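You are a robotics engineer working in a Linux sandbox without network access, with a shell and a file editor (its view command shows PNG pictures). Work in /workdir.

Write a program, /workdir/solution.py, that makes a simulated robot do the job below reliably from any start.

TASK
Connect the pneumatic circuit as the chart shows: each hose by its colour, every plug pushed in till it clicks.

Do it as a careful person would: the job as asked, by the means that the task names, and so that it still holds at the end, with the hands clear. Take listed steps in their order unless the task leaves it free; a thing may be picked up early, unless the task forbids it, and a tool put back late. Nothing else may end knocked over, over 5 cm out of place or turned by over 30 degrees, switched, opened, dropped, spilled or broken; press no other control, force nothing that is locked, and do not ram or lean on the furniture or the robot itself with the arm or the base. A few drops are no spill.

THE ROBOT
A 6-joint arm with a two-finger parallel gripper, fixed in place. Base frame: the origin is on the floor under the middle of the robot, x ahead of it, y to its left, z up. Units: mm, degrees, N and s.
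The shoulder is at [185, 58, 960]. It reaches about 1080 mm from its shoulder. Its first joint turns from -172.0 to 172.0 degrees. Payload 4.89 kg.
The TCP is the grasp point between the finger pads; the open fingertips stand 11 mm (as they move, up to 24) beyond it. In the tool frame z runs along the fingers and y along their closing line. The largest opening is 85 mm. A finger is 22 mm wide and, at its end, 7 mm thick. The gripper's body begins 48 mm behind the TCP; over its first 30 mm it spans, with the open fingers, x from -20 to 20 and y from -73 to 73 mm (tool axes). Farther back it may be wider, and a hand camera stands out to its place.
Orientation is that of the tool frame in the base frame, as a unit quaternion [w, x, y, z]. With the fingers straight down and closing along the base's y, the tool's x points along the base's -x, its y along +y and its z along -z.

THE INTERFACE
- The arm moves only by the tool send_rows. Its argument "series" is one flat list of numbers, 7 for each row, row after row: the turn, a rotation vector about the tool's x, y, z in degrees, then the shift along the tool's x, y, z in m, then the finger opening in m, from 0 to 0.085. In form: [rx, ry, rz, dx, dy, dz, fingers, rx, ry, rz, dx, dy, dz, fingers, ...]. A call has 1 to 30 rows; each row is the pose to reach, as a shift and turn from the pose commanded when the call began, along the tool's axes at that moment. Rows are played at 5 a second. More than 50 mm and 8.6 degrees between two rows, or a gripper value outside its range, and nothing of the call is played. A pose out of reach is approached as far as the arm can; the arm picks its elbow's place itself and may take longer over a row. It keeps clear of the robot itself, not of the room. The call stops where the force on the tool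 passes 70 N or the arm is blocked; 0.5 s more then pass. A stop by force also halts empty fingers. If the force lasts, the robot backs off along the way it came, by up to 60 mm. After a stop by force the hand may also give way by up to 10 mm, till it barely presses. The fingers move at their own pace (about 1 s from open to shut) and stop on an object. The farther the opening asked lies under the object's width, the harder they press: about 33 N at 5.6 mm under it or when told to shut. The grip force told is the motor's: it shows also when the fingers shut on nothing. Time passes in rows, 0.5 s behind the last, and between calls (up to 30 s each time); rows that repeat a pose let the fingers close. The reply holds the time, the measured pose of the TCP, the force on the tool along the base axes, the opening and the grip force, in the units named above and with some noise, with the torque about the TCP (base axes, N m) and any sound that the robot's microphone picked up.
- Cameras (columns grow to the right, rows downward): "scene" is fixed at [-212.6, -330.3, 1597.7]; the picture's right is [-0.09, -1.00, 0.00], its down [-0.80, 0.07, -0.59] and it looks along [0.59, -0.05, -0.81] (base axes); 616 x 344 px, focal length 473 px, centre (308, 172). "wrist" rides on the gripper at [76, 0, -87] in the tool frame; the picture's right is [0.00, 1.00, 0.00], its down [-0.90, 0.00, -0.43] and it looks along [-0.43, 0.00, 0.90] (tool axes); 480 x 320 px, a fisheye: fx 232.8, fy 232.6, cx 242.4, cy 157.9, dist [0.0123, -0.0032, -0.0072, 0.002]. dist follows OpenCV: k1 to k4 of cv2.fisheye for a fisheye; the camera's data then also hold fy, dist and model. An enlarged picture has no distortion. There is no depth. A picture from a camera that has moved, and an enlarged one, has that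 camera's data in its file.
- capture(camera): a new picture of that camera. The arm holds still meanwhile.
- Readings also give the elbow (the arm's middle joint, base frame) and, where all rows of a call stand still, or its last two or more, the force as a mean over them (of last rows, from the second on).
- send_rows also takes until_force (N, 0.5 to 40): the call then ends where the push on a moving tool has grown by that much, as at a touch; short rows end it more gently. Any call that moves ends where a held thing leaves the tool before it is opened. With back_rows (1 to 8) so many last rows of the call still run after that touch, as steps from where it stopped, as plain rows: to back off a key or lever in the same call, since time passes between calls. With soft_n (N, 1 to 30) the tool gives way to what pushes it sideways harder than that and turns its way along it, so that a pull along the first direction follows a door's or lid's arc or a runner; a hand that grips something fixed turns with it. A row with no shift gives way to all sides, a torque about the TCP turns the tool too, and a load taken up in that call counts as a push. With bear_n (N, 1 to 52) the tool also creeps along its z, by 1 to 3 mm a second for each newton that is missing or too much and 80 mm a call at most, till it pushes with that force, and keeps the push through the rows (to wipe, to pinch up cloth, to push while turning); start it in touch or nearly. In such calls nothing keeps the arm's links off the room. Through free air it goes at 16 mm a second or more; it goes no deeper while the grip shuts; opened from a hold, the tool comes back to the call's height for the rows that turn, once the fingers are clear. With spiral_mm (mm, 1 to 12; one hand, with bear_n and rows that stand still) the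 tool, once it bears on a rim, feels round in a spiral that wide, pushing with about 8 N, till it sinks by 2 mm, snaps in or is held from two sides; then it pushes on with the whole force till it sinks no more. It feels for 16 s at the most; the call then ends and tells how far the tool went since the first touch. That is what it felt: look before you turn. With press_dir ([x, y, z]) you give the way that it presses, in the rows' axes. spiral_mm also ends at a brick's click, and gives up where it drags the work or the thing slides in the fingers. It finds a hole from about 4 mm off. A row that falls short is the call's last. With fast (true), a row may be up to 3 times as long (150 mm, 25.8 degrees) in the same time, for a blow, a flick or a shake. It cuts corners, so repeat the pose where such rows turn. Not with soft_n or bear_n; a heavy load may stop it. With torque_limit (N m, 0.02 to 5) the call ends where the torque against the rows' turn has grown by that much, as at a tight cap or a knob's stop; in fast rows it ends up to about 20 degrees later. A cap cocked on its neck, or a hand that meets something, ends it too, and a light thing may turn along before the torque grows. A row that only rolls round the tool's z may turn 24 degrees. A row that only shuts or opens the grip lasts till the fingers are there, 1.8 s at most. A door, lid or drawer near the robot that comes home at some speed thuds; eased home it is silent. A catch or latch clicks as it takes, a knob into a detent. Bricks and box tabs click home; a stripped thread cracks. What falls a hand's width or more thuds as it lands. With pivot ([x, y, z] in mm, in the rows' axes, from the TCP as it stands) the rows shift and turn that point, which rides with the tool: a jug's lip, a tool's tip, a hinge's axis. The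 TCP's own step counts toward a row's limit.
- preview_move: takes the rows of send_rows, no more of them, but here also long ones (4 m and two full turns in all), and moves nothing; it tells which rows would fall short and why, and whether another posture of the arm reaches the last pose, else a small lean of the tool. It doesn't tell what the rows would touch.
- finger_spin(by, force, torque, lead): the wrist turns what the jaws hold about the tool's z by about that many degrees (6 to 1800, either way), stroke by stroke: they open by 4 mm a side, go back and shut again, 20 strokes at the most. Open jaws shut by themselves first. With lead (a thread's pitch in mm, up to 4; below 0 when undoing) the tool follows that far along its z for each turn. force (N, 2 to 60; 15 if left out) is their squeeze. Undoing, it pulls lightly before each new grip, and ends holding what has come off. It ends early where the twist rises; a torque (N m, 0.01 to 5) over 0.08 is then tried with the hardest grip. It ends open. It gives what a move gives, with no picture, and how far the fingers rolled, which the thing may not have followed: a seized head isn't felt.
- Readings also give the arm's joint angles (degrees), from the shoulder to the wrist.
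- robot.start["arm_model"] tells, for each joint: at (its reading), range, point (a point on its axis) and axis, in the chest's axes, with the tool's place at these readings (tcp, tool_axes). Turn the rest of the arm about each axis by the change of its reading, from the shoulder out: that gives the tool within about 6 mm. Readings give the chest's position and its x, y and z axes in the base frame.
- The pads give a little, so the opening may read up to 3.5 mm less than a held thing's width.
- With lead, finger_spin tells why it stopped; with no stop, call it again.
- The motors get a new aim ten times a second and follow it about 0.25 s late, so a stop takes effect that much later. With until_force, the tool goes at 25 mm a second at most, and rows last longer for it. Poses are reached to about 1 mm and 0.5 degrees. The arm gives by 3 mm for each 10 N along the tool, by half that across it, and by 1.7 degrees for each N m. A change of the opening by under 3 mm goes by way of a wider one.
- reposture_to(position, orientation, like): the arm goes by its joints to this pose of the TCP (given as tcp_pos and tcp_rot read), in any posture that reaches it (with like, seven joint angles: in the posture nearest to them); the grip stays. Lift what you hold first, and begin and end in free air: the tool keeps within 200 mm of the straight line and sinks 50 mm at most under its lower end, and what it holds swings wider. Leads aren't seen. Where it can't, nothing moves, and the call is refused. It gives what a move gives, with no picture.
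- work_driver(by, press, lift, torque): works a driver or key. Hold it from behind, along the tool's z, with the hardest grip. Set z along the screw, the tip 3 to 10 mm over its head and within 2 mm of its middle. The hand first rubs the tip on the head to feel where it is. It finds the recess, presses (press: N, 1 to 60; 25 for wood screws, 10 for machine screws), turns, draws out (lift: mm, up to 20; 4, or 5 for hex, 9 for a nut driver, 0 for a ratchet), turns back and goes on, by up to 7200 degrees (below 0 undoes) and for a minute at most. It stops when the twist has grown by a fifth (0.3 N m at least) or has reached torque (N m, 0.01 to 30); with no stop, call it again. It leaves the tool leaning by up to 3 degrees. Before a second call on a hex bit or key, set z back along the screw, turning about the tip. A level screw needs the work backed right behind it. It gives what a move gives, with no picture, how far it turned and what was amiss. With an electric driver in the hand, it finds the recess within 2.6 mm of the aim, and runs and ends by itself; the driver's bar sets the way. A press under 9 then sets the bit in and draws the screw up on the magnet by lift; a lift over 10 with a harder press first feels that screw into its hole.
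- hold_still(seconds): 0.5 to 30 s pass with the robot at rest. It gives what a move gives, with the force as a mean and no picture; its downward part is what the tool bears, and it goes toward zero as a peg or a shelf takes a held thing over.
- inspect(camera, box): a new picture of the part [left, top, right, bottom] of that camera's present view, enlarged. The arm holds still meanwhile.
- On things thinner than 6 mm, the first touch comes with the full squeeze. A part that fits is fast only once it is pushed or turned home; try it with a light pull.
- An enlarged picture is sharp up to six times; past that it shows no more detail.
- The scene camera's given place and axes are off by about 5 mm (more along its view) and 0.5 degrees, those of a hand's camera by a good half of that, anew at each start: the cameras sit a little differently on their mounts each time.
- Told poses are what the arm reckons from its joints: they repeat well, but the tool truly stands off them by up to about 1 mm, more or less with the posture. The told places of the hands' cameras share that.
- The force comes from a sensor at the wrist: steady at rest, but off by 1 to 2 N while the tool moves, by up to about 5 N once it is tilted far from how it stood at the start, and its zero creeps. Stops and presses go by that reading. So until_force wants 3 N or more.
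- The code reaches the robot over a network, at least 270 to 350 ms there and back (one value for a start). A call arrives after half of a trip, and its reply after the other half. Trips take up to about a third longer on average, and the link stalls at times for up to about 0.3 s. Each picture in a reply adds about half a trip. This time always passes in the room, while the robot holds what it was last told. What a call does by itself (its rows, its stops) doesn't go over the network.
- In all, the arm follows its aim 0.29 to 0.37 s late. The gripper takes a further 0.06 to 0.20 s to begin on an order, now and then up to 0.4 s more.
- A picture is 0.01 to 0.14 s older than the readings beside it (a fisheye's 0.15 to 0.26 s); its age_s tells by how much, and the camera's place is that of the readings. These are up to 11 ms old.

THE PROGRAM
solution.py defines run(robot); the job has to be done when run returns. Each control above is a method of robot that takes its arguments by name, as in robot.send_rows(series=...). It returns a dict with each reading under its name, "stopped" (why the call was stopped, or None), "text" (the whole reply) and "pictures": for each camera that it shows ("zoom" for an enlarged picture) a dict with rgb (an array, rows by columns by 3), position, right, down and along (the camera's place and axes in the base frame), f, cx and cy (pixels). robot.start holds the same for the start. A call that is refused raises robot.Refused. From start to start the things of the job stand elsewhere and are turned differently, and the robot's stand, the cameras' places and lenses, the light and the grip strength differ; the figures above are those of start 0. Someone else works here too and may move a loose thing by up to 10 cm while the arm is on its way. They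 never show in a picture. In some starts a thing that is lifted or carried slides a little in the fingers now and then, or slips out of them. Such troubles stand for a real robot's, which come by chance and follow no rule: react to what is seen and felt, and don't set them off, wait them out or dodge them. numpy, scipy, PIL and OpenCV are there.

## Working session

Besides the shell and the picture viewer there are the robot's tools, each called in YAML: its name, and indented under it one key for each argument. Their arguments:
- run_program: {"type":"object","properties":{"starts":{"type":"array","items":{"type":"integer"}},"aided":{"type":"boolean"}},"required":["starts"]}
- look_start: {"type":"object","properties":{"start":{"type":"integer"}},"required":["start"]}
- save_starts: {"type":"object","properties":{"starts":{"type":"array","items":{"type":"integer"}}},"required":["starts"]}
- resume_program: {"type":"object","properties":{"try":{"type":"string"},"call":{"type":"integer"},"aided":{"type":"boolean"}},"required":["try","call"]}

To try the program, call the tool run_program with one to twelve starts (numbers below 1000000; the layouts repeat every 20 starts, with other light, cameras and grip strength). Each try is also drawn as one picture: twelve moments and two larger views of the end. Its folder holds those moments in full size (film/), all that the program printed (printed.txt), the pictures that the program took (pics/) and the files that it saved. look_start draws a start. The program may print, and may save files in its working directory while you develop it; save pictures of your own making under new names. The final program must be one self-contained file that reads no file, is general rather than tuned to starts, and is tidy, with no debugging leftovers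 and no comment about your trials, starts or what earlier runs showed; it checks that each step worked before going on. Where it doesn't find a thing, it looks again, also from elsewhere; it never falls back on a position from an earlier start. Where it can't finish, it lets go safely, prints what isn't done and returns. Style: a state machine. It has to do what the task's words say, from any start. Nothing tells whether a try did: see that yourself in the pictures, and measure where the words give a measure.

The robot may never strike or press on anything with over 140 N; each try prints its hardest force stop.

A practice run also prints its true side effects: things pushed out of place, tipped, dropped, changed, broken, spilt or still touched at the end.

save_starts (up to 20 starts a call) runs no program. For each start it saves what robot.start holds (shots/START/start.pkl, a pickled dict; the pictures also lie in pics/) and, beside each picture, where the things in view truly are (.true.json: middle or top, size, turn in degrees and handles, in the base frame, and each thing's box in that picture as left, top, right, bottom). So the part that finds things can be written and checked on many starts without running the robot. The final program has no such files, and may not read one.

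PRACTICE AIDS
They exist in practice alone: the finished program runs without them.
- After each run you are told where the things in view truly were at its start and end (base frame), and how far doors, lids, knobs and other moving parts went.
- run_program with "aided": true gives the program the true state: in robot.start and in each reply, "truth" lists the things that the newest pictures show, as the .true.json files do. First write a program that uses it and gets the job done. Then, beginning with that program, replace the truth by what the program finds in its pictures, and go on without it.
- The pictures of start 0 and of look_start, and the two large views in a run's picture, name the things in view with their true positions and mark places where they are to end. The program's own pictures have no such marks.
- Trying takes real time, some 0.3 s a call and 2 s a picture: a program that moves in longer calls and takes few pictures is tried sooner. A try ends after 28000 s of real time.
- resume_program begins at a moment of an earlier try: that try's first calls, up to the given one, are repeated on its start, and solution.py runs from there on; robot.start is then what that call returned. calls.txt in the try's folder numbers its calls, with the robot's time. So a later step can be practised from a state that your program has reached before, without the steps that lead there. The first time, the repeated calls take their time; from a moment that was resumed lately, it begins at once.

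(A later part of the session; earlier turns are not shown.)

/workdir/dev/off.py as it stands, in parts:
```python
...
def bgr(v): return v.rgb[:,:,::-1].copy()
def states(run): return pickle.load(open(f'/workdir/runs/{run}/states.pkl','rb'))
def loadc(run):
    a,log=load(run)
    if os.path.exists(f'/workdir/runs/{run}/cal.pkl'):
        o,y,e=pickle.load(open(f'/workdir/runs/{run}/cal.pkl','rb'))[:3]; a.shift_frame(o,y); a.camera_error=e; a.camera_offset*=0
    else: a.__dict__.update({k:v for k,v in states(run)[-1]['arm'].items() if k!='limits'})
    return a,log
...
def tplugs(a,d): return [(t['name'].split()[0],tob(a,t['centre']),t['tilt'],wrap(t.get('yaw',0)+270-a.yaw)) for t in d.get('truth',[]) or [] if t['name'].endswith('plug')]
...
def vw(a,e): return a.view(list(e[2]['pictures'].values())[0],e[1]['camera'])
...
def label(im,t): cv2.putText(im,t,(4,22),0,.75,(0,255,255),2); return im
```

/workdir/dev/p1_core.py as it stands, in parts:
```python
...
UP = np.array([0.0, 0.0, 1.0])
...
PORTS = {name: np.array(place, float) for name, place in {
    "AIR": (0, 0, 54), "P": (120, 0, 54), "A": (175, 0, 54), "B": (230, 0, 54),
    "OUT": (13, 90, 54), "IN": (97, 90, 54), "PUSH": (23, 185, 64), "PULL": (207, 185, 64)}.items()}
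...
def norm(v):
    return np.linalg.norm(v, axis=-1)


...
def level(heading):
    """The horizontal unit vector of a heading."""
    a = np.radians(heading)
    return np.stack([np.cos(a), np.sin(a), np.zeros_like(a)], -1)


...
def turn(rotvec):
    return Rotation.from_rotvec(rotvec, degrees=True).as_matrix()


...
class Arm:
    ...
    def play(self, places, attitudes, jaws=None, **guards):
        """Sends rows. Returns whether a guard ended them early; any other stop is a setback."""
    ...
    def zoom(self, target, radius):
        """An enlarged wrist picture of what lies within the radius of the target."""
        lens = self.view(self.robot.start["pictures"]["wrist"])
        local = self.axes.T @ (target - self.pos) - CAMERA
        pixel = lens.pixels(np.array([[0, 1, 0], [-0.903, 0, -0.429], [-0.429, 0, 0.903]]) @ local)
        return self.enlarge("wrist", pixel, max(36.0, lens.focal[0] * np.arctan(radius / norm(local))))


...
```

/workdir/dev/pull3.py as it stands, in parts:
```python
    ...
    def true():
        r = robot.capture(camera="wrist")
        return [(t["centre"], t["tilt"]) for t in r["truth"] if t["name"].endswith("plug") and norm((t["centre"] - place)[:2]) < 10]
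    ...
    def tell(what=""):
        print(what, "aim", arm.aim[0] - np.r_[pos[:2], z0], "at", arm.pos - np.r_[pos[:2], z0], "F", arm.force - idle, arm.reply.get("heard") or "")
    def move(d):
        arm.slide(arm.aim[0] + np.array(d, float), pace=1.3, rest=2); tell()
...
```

resume_program:
  try: "021_start45"
  call: 315
  aided: true

```text
start 45: the program ran to its end; ended at 728 s after 39 calls; force stops 0; side effects: none; picture: runs/028_start45/film.png
truly, at the start (base frame, mm): red hose middle [369.0, -591.0, 743.0]; red hose plug middle [305.0, -505.0, 747.0], turned -129.0 degrees; red hose plug middle [272.0, -546.0, 747.0], turned -129.0 degrees; blue hose middle [821.0, -160.0, 743.0]; blue hose plug middle [748.0, -81.0, 747.0], turned -123.0 degrees; blue hose plug middle [719.0, -125.0, 747.0], turned -123.0 degrees; black hose middle [394.0, -468.0, 743.0]; black hose plug middle [314.0, -390.0, 747.0], turned -106.0 degrees; black hose plug middle [300.0, -440.0, 747.0], turned -106.0 degrees; orange hose middle [675.0, -101.0, 743.0]; orange hose plug middle [623.0, -12.0, 747.0], turned -145.0 degrees; orange hose plug middle [580.0, -42.0, 747.0], turned -145.0 degrees
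truly, at the end (base frame, mm): red hose middle [481.0, -195.0, 858.0]; red hose plug middle [577.0, -160.0, 805.0], turned -135.0 degrees; red hose plug middle [492.0, -245.0, 805.0], turned -4.0 degrees; blue hose middle [551.0, -315.0, 822.0]; blue hose plug middle [453.0, -284.0, 805.0], turned -179.0 degrees; blue hose plug middle [572.0, -291.0, 806.0], turned -149.0 degrees; black hose middle [703.0, -305.0, 831.0]; black hose plug middle [690.0, -308.0, 818.0], turned -66.0 degrees; black hose plug middle [631.0, -233.0, 805.0], turned -92.0 degrees; orange hose middle [497.0, -407.0, 810.0]; orange hose plug middle [414.0, -323.0, 805.0], turned -179.0 degrees; orange hose plug middle [562.0, -437.0, 815.0], turned 131.0 degrees; circuit chart middle [710.0, -551.0, 873.0], turned -133.0 degrees
[([690.0, -308.0, 817.0], 5)]
[([690.0, -308.0, 817.0], 5)] aim [ 0.  0. -1.] at [-1.2  0.5  0. ] F [ 0.  -0.   0.3] 
 aim [ 0.   0.  -6.5] at [-1.4  0.4 -0.1] F [-0.6 -1.9 13.9] 
 aim [ 1.   0.  -6.5] at [-1.4  0.5 -0.1] F [-0.4 -1.7 14.3] 
 aim [ 2.   0.  -6.5] at [-1.1  0.5 -0.1] F [-2.1 -0.4 13.8] 
 aim [ 1.   0.  -6.5] at [-1.1  0.5 -0.2] F [-0.6 -1.3 14.3] 
 aim [ 0.   0.  -6.5] at [-1.2  0.6 -0.3] F [ 2.  -2.9 14.9] 
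 aim [-1.   0.  -6.5] at [-1.2  0.6 -0.3] F [ 2.1 -2.9 14.9] 
 aim [-2.   0.  -6.5] at [-1.4  0.6 -0.4] F [ 4.6 -1.9 15. ] 
 aim [-1.   0.  -6.5] at [-1.4  0.7 -0.4] F [ 4.6 -1.7 14.9] 
 aim [ 0.   0.  -6.5] at [-1.3  0.7 -0.3] F [ 2.1 -2.8 13. ] 
[([691.0, -308.0, 817.0], 5)]
 aim [ 0.   1.  -6.5] at [-1.2  1.  -0.6] F [ 1.5 -5.2 15.1] 
 aim [ 0.   2.  -6.5] at [-1.1  1.  -0.6] F [ 1.5 -5.5 13.6] 
 aim [ 0.   1.  -6.5] at [-1.1  1.  -0.6] F [ 1.5 -5.5 13.3] 
 aim [ 0.   0.  -6.5] at [-1.   0.7 -0.6] F [ 0.4 -0.  12.1] 
 aim [ 0.  -1.  -6.5] at [-1.   0.7 -0.6] F [ 0.   0.9 11.7] 
 aim [ 0.  -2.  -6.5] at [-0.9  0.5 -0.6] F [ 0.1  3.7 10.6] 
 aim [ 0.  -1.  -6.5] at [-0.9  0.6 -0.6] F [-0.1  1.7 10.9] 
 aim [ 0.   0.  -6.5] at [-1.   0.8 -0.6] F [ 1.9 -2.6 12.2] 
[([691.0, -308.0, 817.0], 5)]
 aim [ 0.   0.  -8.5] at [-1.   0.8 -0.7] F [ 0.2 -3.3 16.4] 
[([691.0, -308.0, 817.0], 5)]
 aim [ 0.  0. -7.] at [-0.9  0.8 -0.7] F [ 0.1 -2.8 14.4] 
 aim [ 0.   0.  -5.5] at [-0.9  0.9 -0.7] F [ 1.9 -2.7 10.2] 
 aim [ 0.  0. -4.] at [-0.9  1.  -0.6] F [ 1.8 -2.3  7.8] 
 aim [ 0.   0.  -2.5] at [-0.8  0.9 -0.5] F [ 1.3 -1.1  3.2] 
 aim [ 0.  0. -1.] at [-0.7  0.9 -0.5] F [ 0.6 -0.2  0.5] 
 aim [0.  0.  0.5] at [-0.7  0.8  0.8] F [ 0.6  1.2 -2.6] 
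 aim [ 0.   0.  -7.5] at [-1.2  1.   0.3] F [ 1.9 -4.4 15.4] 
[([690.0, -308.0, 818.0], 5)]
```

```bash
cd /workdir; python3 dev/pull3.py 576.7 -159.8 PUSH 180 <<'EOF'
def rock(a,b=0):
    p, ax = arm.aim
    pivot = p + PORTS[port] - 2*UP - arm.pos
    R = turn(a*level(heading+90)+b*level(heading))
    arm.play(np.tile(pivot + R@(p-pivot),(3,1)), np.tile(R@ax,(3,1,1))); tell((a,b,true(),arm.reply["wrist_torque"]))
move([0,0,-5.5])
for a in (3,3,3,-3,-3,-3,-3,-3,-3,3,3,3): rock(a)
move([0,0,-2]); print(true())
for a in (3,3,-3,-3,-3,-3,3,3): rock(0,a)
for _ in range(6): move([0,0,1.5])
move([0,0,-8])
EOF
```

```text
(no output)
```

resume_program:
  try: "021_start45"
  call: 315
  aided: true

```text
start 45: the program ran to its end; ended at 743 s after 61 calls; force stops 0; side effects: none; picture: runs/029_start45/film.png
truly, at the start (base frame, mm): red hose middle [369.0, -591.0, 743.0]; red hose plug middle [305.0, -505.0, 747.0], turned -129.0 degrees; red hose plug middle [272.0, -546.0, 747.0], turned -129.0 degrees; blue hose middle [821.0, -160.0, 743.0]; blue hose plug middle [748.0, -81.0, 747.0], turned -123.0 degrees; blue hose plug middle [719.0, -125.0, 747.0], turned -123.0 degrees; black hose middle [394.0, -468.0, 743.0]; black hose plug middle [314.0, -390.0, 747.0], turned -106.0 degrees; black hose plug middle [300.0, -440.0, 747.0], turned -106.0 degrees; orange hose middle [675.0, -101.0, 743.0]; orange hose plug middle [623.0, -12.0, 747.0], turned -145.0 degrees; orange hose plug middle [580.0, -42.0, 747.0], turned -145.0 degrees
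truly, at the end (base frame, mm): red hose middle [481.0, -195.0, 858.0]; red hose plug middle [577.0, -160.0, 805.0], turned -135.0 degrees; red hose plug middle [492.0, -245.0, 805.0], turned -4.0 degrees; blue hose middle [551.0, -315.0, 822.0]; blue hose plug middle [453.0, -284.0, 805.0], turned -179.0 degrees; blue hose plug middle [572.0, -291.0, 806.0], turned -149.0 degrees; black hose middle [703.0, -305.0, 830.0]; black hose plug middle [690.0, -308.0, 818.0], turned -64.0 degrees; black hose plug middle [631.0, -233.0, 805.0], turned -92.0 degrees; orange hose middle [497.0, -407.0, 810.0]; orange hose plug middle [414.0, -323.0, 805.0], turned -179.0 degrees; orange hose plug middle [562.0, -437.0, 815.0], turned 131.0 degrees; circuit chart middle [710.0, -551.0, 873.0], turned -133.0 degrees
.7] at [-4.5  0.8 -2.3] F [ 1.  -0.7 12.6] 
(-3, 0, [([691.0, -308.0, 818.0], 3)], [0.13, 0.02, -0.17]) aim [-1.7  0.  -7.5] at [-2.7  1.  -1.2] F [ 2.  -1.9 13.2] 
(-3, 0, [([691.0, -309.0, 817.0], 6)], [0.08, -0.04, -0.11]) aim [ 0.   0.  -6.5] at [-1.1  0.9  0. ] F [ 2.  -2.4 13.2] 
(-3, 0, [([690.0, -309.0, 817.0], 9)], [0.07, 0.01, -0.1]) aim [ 1.8  0.  -5.5] at [0.8 1.  0.7] F [ 1.5 -1.8 12.3] 
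(-3, 0, [([689.0, -310.0, 817.0], 11)], [0.05, 0.06, -0.09]) aim [ 3.5  0.  -4.6] at [2.6 0.9 1.1] F [ 2.  -3.4 11.4] 
(-3, 0, [([689.0, -310.0, 817.0], 14)], [0.01, 0.0, -0.04]) aim [ 5.3  0.  -3.8] at [4.1 1.  2.3] F [ 0.5 -2.2 11.1] 
(3, 0, [([690.0, -310.0, 817.0], 11)], [0.09, 0.0, -0.12]) aim [ 3.5  0.  -4.6] at [2.3 1.  1.5] F [ 1.2 -2.1 11.4] 
(3, 0, [([690.0, -309.0, 817.0], 8)], [0.07, -0.05, -0.09]) aim [ 1.7  0.  -5.5] at [0.3 0.9 0.5] F [ 2.1 -0.8 13.1] 
(3, 0, [([691.0, -308.0, 817.0], 5)], [0.18, -0.2, -0.09]) aim [ 0.   0.  -6.5] at [-1.2  0.9 -0.3] F [ 2.5 -0.9 12.8] 
 aim [ 0.   0.  -8.5] at [-1.2  0.9 -0.3] F [ 0.9 -2.3 16.2] 
[([691.0, -308.0, 817.0], 5)]
(0, 3, [([691.0, -309.0, 817.0], 6)], [0.04, -0.16, -0.04]) aim [ 0.   1.7 -8.6] at [-1.4  2.7 -0.5] F [ 0.7 -1.9 15.2] 
(0, 3, [([692.0, -310.0, 817.0], 9)], [0.06, -0.12, -0.12]) aim [ 0.   3.4 -8.8] at [-0.9  4.2 -0.7] F [ 2.8 -2.6 16.7] 
(0, -3, [([691.0, -309.0, 817.0], 7)], [0.11, -0.12, -0.07]) aim [ 0.   1.7 -8.6] at [-0.9  2.4 -0.7] F [ 1.5 -0.4 15.1] 
(0, -3, [([690.0, -309.0, 817.0], 6)], [0.14, 0.01, -0.16]) aim [ 0.   0.  -8.5] at [-0.8  0.6 -0.9] F [ 1.2 -1.  16. ] 
(0, -3, [([690.0, -308.0, 817.0], 7)], [0.13, 0.0, -0.12]) aim [ 0.  -1.6 -8.6] at [-0.5 -0.7 -0.9] F [ 1.4  0.2 14.8] 
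(0, -3, [([689.0, -308.0, 817.0], 7)], [0.2, -0.12, -0.02]) aim [ 0.  -3.3 -8.6] at [-0.6 -2.4 -0.9] F [ 1.7  0.5 15.7] 
(0, 3, [([690.0, -308.0, 817.0], 6)], [-0.02, -0.01, -0.03]) aim [ 0.  -1.6 -8.6] at [-0.7 -0.9 -1. ] F [ 2.5 -1.5 15.4] 
(0, 3, [([690.0, -309.0, 817.0], 7)], [0.12, -0.02, -0.18]) aim [ 0.   0.  -8.5] at [-0.7  1.  -0.9] F [ 2.1 -0.1 16.1] 
 aim [ 0.  0. -7.] at [-0.7  1.  -0.9] F [ 2.6  0.5 14.3] 
 aim [ 0.   0.  -5.5] at [-0.6  1.  -0.8] F [2.3 1.8 9.5] 
 aim [ 0.  0. -4.] at [-0.5  0.9 -0.8] F [1.9 2.4 7. ] 
 aim [ 0.   0.  -2.5] at [-0.5  0.9 -0.7] F [1.7 3.  2.3] 
 aim [ 0.  0. -1.] at [-0.5  0.8 -0.6] F [ 1.3  3.  -0.1] 
 aim [0.  0.  0.5] at [-0.2  0.7  0.2] F [ 1.   3.1 -3.4] 
 aim [ 0.   0.  -7.5] at [-0.9  0.6 -0.4] F [ 2.8 -3.4 16.7] 
[([690.0, -308.0, 818.0], 6)]
```

```bash
cd /workdir; head -8 runs/029_start45/printed.txt; python3 dev/pull3.py 576.7 -159.8 PUSH 180 <<'EOF'
def rock(a,b=0):
    p, ax = arm.aim
    pivot = p + PORTS[port] - 2*UP - arm.pos
    R = turn(a*level(heading+90)+b*level(heading))
    arm.play(np.tile(pivot + R@(p-pivot),(3,1)), np.tile(R@ax,(3,1,1))); tell((a,b,true()))
rock(4)
for lift in (3,5):
    move([0,0,z0+lift-arm.aim[0][2]]); print(true())
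    for _ in range(10):
        move([0,0,-2.5])
        if arm.force[2]-idle[2]>15: break
    print(true())
for _ in range(4): move([0,0,-3])
print(true())
move([0,0,12])
EOF
```

```text
[([690.0, -308.0, 817.0], 5)]
[([690.0, -308.0, 817.0], 5)] aim [ 0.  0. -1.] at [-1.2  0.5  0. ] F [ 0.  -0.   0.3] 
 aim [ 0.   0.  -6.5] at [-1.4  0.4 -0.1] F [-0.6 -1.9 13.9] 
(3, 0, [([691.0, -307.0, 817.0], 2)], [0.18, -0.06, -0.16]) aim [-1.7  0.  -7.5] at [-2.6  0.6 -1.3] F [ 1.6 -3.3 13.1] 
(3, 0, [([692.0, -307.0, 817.0], 1)], [0.27, -0.12, -0.17]) aim [-3.3  0.  -8.7] at [-4.8  0.7 -2.4] F [ 2.6 -2.8 14.2] 
(3, 0, [([692.0, -306.0, 818.0], 3)], [0.28, -0.15, -0.19]) aim [-4.8  0.  -9.9] at [-6.   1.  -3.4] F [ 1.3 -2.6 14.6] 
(-3, 0, [([692.0, -307.0, 818.0], 1)], [0.12, -0.15, -0.05]) aim [-3.3  0.  -8.7] at [-4.5  0.8 -2.3] F [ 1.  -0.7 12.6] 
(-3, 0, [([691.0, -308.0, 818.0], 3)], [0.13, 0.02, -0.17]) aim [-1.7  0.  -7.5] at [-2.7  1.  -1.2] F [ 2.  -1.9 13.2] 
```

resume_program:
  try: "021_start45"
  call: 315
  aided: true

```text
start 45: the program ran to its end; ended at 721 s after 34 calls; force stops 0; side effects: none; picture: runs/030_start45/film.png
truly, at the start (base frame, mm): red hose middle [369.0, -591.0, 743.0]; red hose plug middle [305.0, -505.0, 747.0], turned -129.0 degrees; red hose plug middle [272.0, -546.0, 747.0], turned -129.0 degrees; blue hose middle [821.0, -160.0, 743.0]; blue hose plug middle [748.0, -81.0, 747.0], turned -123.0 degrees; blue hose plug middle [719.0, -125.0, 747.0], turned -123.0 degrees; black hose middle [394.0, -468.0, 743.0]; black hose plug middle [314.0, -390.0, 747.0], turned -106.0 degrees; black hose plug middle [300.0, -440.0, 747.0], turned -106.0 degrees; orange hose middle [675.0, -101.0, 743.0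]; orange hose plug middle [623.0, -12.0, 747.0], turned -145.0 degrees; orange hose plug middle [580.0, -42.0, 747.0], turned -145.0 degrees
truly, at the end (base frame, mm): red hose middle [481.0, -195.0, 858.0]; red hose plug middle [577.0, -160.0, 805.0], turned -135.0 degrees; red hose plug middle [492.0, -245.0, 805.0], turned -4.0 degrees; blue hose middle [551.0, -315.0, 822.0]; blue hose plug middle [453.0, -284.0, 805.0], turned -179.0 degrees; blue hose plug middle [572.0, -291.0, 806.0], turned -149.0 degrees; black hose middle [703.0, -305.0, 830.0]; black hose plug middle [690.0, -308.0, 818.0], turned -64.0 degrees; black hose plug middle [631.0, -233.0, 805.0], turned -92.0 degrees; orange hose middle [497.0, -407.0, 810.0]; orange hose plug middle [414.0, -323.0, 805.0], turned -179.0 degrees; orange hose plug middle [562.0, -437.0, 815.0], turned 131.0 degrees; circuit chart middle [710.0, -551.0, 873.0], turned -133.0 degrees
[([690.0, -308.0, 817.0], 5)]
[([690.0, -308.0, 817.0], 5)] aim [ 0.  0. -1.] at [-1.2  0.5  0. ] F [ 0.  -0.   0.3] 
(4, 0, [([691.0, -307.0, 818.0], 1)]) aim [-2.2  0.  -2.4] at [-3.3  0.4 -0.9] F [-0.3 -1.   3.3] 
 aim [-2.2  0.   3. ] at [-3.1  0.6  4.3] F [ 0.2 -0.2 -1.9] pop
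[([691.0, -307.0, 823.0], 1)]
 aim [-2.2  0.   0.5] at [-3.3  0.7  3.3] F [ 1.3 -0.7  5.7] 
 aim [-2.2  0.  -2. ] at [-3.4  0.7  1.8] F [ 1.3 -1.2  8.4] 
 aim [-2.2  0.  -4.5] at [-3.6  0.6  1. ] F [ 1.3 -1.5 11.4] 
 aim [-2.2  0.  -7. ] at [-3.6  0.6 -0.3] F [ 1.8 -2.4 15.6] 
[([691.0, -307.0, 818.0], 1)]
 aim [-2.2  0.   5. ] at [-3.1  0.5  5.9] F [0.5 0.5 0.5] 
[([691.0, -307.0, 825.0], 1)]
 aim [-2.2  0.   2.5] at [-3.1  0.5  4.5] F [0.5 0.2 3.5] 
 aim [-2.2  0.   0. ] at [-3.3  0.6  2.7] F [ 1.4 -0.5  6.3] 
 aim [-2.2  0.  -2.5] at [-3.3  0.9  1.7] F [ 1.6 -1.3  9.3] 
 aim [-2.2  0.  -5. ] at [-3.6  0.5  0.6] F [ 2.2 -1.9 11.9] 
 aim [-2.2  0.  -7.5] at [-3.6  0.6 -0.6] F [ 2.3 -3.2 16.4] 
[([692.0, -307.0, 818.0], 1)]
 aim [ -2.2   0.  -10.5] at [-3.9  0.9 -1.4] F [ 2.9 -3.3 21.4] 
 aim [ -2.2   0.  -13.5] at [-3.1  1.3 -3.1] F [ 4.2 -2.7 24.9] snap
 aim [ -2.2   0.  -16.5] at [-3.   1.1 -4.2] F [ 4.8 -2.8 28.1] 
 aim [ -2.2   0.  -19.5] at [-3.3  0.8 -6.6] F [ 4.5 -3.3 29.7] 
[([691.0, -308.0, 817.0], 4)]
 aim [-2.2  0.  -7.5] at [-2.9  0.8 -5.8] F [ 1.7 -0.4  4.6] 
[([690.0, -308.0, 818.0], 5)]
```

```bash
cd /workdir; python3 dev/pull3.py 576.7 -159.8 PUSH 180 <<'EOF'
arm.zoom(PORTS[port]+5*UP, 25)
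move([0,0,8]); arm.zoom(PORTS[port]+5*UP, 25)
move([0,0,14]); arm.zoom(PORTS[port]+10*UP, 25)
move([20,0,0]); arm.zoom(PORTS[port]+10*UP, 25)
return
EOF
```

```text
(no output)
```

resume_program:
  try: "021_start45"
  call: 315
  aided: true

```text
start 45: the program ran to its end; ended at 690 s after 14 calls; force stops 0; side effects: pn black hose a is still touched; picture: runs/031_start45/film.png
truly, at the start (base frame, mm): red hose middle [369.0, -591.0, 743.0]; red hose plug middle [305.0, -505.0, 747.0], turned -129.0 degrees; red hose plug middle [272.0, -546.0, 747.0], turned -129.0 degrees; blue hose middle [821.0, -160.0, 743.0]; blue hose plug middle [748.0, -81.0, 747.0], turned -123.0 degrees; blue hose plug middle [719.0, -125.0, 747.0], turned -123.0 degrees; black hose middle [394.0, -468.0, 743.0]; black hose plug middle [314.0, -390.0, 747.0], turned -106.0 degrees; black hose plug middle [300.0, -440.0, 747.0], turned -106.0 degrees; orange hose middle [675.0, -101.0, 743.0]; orange hose plug middle [623.0, -12.0, 747.0], turned -145.0 degrees; orange hose plug middle [580.0, -42.0, 747.0], turned -145.0 degrees
truly, at the end (base frame, mm): red hose middle [481.0, -195.0, 858.0]; red hose plug middle [577.0, -160.0, 805.0], turned -135.0 degrees; red hose plug middle [492.0, -245.0, 805.0], turned -4.0 degrees; blue hose middle [551.0, -315.0, 822.0]; blue hose plug middle [453.0, -284.0, 805.0], turned -179.0 degrees; blue hose plug middle [572.0, -291.0, 806.0], turned -149.0 degrees; black hose middle [698.0, -309.0, 838.0]; black hose plug middle [676.0, -322.0, 838.0], turned -67.0 degrees; black hose plug middle [631.0, -233.0, 805.0], turned -92.0 degrees; orange hose middle [497.0, -407.0, 810.0]; orange hose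 plug middle [414.0, -323.0, 805.0], turned -179.0 degrees; orange hose plug middle [562.0, -437.0, 815.0], turned 131.0 degrees; circuit chart middle [710.0, -551.0, 873.0], turned -133.0 degrees
[([690.0, -308.0, 817.0], 5)]
[([690.0, -308.0, 817.0], 5)] aim [ 0.   0.  -1.2] at [-1.1  0.5  0. ] F [ 0.2 -0.1  0.6] 
 aim [0.  0.  6.8] at [-0.6  0.5  7.9] F [ 0.2  0.1 -0.1] pop
 aim [ 0.   0.  20.8] at [-0.7  0.8 21.4] F [0.5 0.1 0.5] 
 aim [20.   0.  20.8] at [19.   0.2 21.2] F [ 0. -0.  0.]
```

```bash
cd /workdir; python3 - <<'EOF'
import cv2,glob,numpy as np
fs=sorted(glob.glob('runs/031_start45/pics/*zoom.png'))[-4:]; print(fs)
cv2.imwrite('dev/v.png',np.hstack([cv2.resize(cv2.imread(f),(400,400)) for f in fs]))
EOF
```

```text
['runs/031_start45/pics/371_zoom.png', 'runs/031_start45/pics/373_zoom.png', 'runs/031_start45/pics/375_zoom.png', 'runs/031_start45/pics/377_zoom.png']
```

View /workdir/dev/v.png

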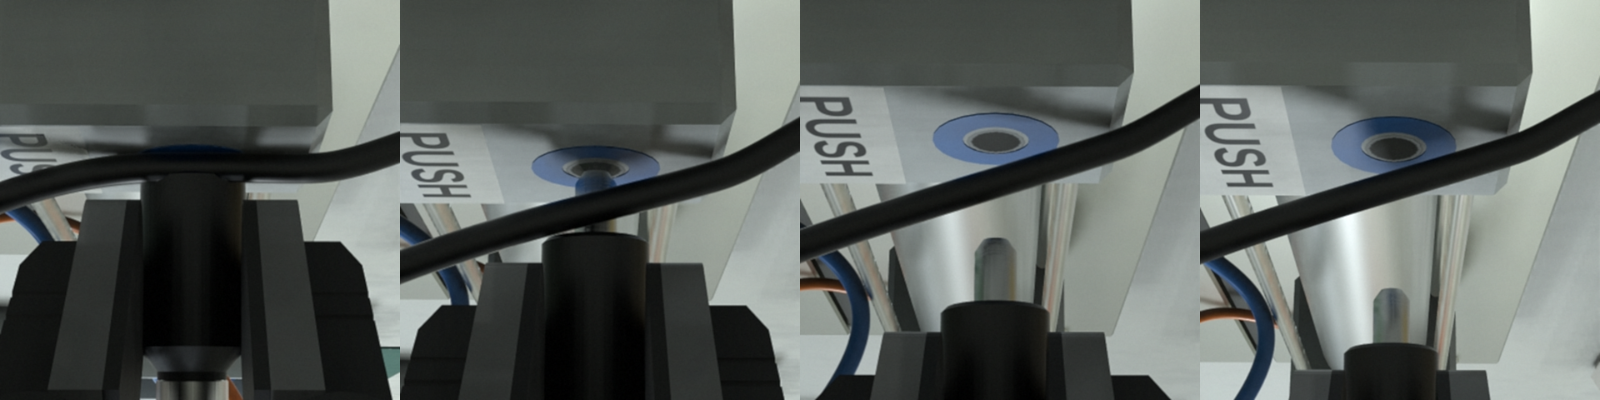

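```bash
cd /workdir/dev; cat mont.py; cat > t38.py <<'EOF'
exec(open('off.py').read())
rows=[]
for run in sorted(glob.glob('../runs/01[2-9]_*')+glob.glob('../runs/02[05]_*')):
    run=run[8:]
    try: a,lg=loadc(run); S=states(run)
    except Exception as e: continue
    for k,(s,n) in enumerate(zip(S,S[1:])):
        if s['state']!='plug_in' or k==0: continue
        I=[i for i in range(S[k-1]['i'],s['i']) if lg[i][0]=='inspect']
        if not I: continue
        port=s['job']['plan']['port']; second=s['job']['plan']['spot'] is None
        T=[t for e in lg[n['i']:] for t in tplugs(a,e[2]) if norm(t[1]-PORTS[port]-11*UP)<8]
        h=(round(T[0][1][2]+a.origin[2]-740-PORTS[port][2]-11),T[0][2]) if T else (9,9)
        rows.append((run,port,second,n['state'],h,s['job']['plan']['heading'],I[0],bgr(vw(a,lg[I[0]]))))
pickle.dump(rows,open('lineups.pkl','wb'))
print(len(rows),Counter((r[2],r[4][0]) for r in rows),Counter(r[4][1] for r in rows))
bad=[r for r in rows if r[3]!='withdraw' or r[4][0]>=2 or r[4][1]>=3]
for r in bad: print(r[:7])
ims=[label(cv2.resize(r[7],(260,260)),'%s %s'%(r[0][1:3]+'/'+r[0][9:],r[1])) for r in bad]
ims+= [0*ims[0]]*(-len(ims)%6)
cv2.imwrite('v.png',np.vstack([np.hstack(ims[i:i+6]) for i in range(0,len(ims),6)]))
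EOF
python3 t38.py
```

```text
import sys,cv2,numpy as np
def mont(fs,out,cols=3,sc=1.0):
    ims=[cv2.imread(f) if isinstance(f,str) else f for f in fs]
    ims=[cv2.resize(i,None,fx=sc,fy=sc,interpolation=cv2.INTER_CUBIC if sc>1 else cv2.INTER_AREA) for i in ims]
    H=max(i.shape[0] for i in ims);W=max(i.shape[1] for i in ims)
    cols=min(cols,len(ims))
    rows=(len(ims)+cols-1)//cols
    M=np.zeros((rows*H,cols*W,3),np.uint8)
    for k,i in enumerate(ims):
        M[k//cols*H:k//cols*H+i.shape[0],k%cols*W:k%cols*W+i.shape[1]]=i
        if isinstance(fs[k],str): cv2.putText(M,fs[k].split('/')[-1][:-4],(k%cols*W+3,k//cols*H+12),0,0.4,(0,255,255),1)
    cv2.imwrite(out,M)
if __name__=='__main__':
    mont(sys.argv[3:],'/workdir/pics/m.png',int(sys.argv[1]),float(sys.argv[2]))
205 Counter({(False, 0): 90, (True, 0): 69, (True, 1): 27, (False, 1): 9, (True, 3): 5, (False, 2): 2, (False, 6): 1, (False, 3): 1, (True, 4): 1}) Counter({1: 75, 0: 59, 2: 38, 3: 18, 4: 14, 5: 1})
('014_start23', 'PULL', False, 'withdraw', (2, 1), np.float64(-90.0), 41)
('014_start23', 'B', True, 'withdraw', (3, 0), np.float64(-45.0), 74)
('014_start23', 'PUSH', False, 'withdraw', (6, 1), np.float64(-15.0), 111)
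('014_start23', 'OUT', True, 'withdraw', (3, 3), np.float64(-60.0), 144)
('014_start23', 'A', False, 'withdraw', (3, 1), np.float64(-120.0), 179)
('014_start23', 'IN', True, 'withdraw', (3, 2), np.float64(-135.0), 242)
('014_start23', 'AIR', False, 'withdraw', (2, 1), np.float64(-45.0), 279)
('016_start21', 'PULL', True, 'withdraw', (1, 3), np.float64(-120.0), 77)
('016_start21', 'PUSH', True, 'withdraw', (1, 4), np.float64(-75.0), 149)
('016_start22', 'AIR', False, 'withdraw', (1, 4), np.float64(-90.0), 331)
('016_start24', 'PUSH', False, 'withdraw', (1, 3), np.float64(-90.0), 170)
('016_start24', 'P', True, 'withdraw', (1, 4), np.float64(-60.0), 418)
('016_start25', 'IN', True, 'press_home', (4, 3), np.float64(-120.0), 221)
('016_start27', 'PULL', True, 'withdraw', (1, 4), np.float64(-150.0), 79)
('016_start27', 'OUT', True, 'withdraw', (1, 5), np.float64(-120.0), 157)
('016_start3', 'IN', True, 'withdraw', (1, 3), np.float64(-135.0), 239)
('016_start3', 'P', True, 'press_home', (3, 2), np.float64(-90.0), 319)
('016_start30', 'B', False, 'withdraw', (1, 3), np.float64(-150.0), 44)
('016_start30', 'PULL', True, 'withdraw', (1, 3), np.float64(-150.0), 78)
('016_start30', 'PUSH', True, 'withdraw', (1, 4), np.float64(150.0), 189)
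('016_start34', 'PUSH', True, 'withdraw', (1, 4), np.float64(-75.0), 144)
('016_start34', 'PUSH', True, 'withdraw', (1, 4), np.float64(-30.0), 222)
('016_start34', 'A', True, 'withdraw', (1, 3), np.float64(-75.0), 365)
('020_start26', 'PUSH', True, 'withdraw', (1, 4), np.float64(15.0), 143)
('020_start26', 'IN', True, 'withdraw', (1, 4), np.float64(-135.0), 212)
('020_start26', 'P', True, 'withdraw', (1, 4), np.float64(-60.0), 285)
('020_start30', 'IN', True, 'withdraw', (1, 4), np.float64(-135.0), 242)
('020_start33', 'A', True, 'withdraw', (1, 3), np.float64(-75.0), 222)
('020_start35', 'A', True, 'withdraw', (1, 3), np.float64(-60.0), 225)
('020_start36', 'PUSH', False, 'withdraw', (1, 3), np.float64(-45.0), 117)
('020_start36', 'A', True, 'withdraw', (1, 4), np.float64(-60.0), 242)
('020_start36', 'AIR', False, 'withdraw', (1, 3), np.float64(-45.0), 277)
('020_start37', 'PULL', True, 'withdraw', (1, 4), np.float64(135.0), 80)
('020_start37', 'AIR', False, 'withdraw', (1, 3), np.float64(-75.0), 272)
('020_start38', 'A', True, 'withdraw', (1, 3), np.float64(-75.0), 242)
('020_start39', 'PUSH', True, 'withdraw', (1, 3), np.float64(15.0), 148)
('020_start39', 'A', True, 'withdraw', (1, 3), np.float64(-135.0), 215)
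('025_start40', 'PUSH', False, 'withdraw', (1, 4), np.float64(-30.0), 112)
('025_start40', 'P', True, 'press_home', (3, 3), np.float64(-60.0), 293)
('025_start45', 'AIR', False, 'withdraw', (1, 3), np.float64(-90.0), 260)
```

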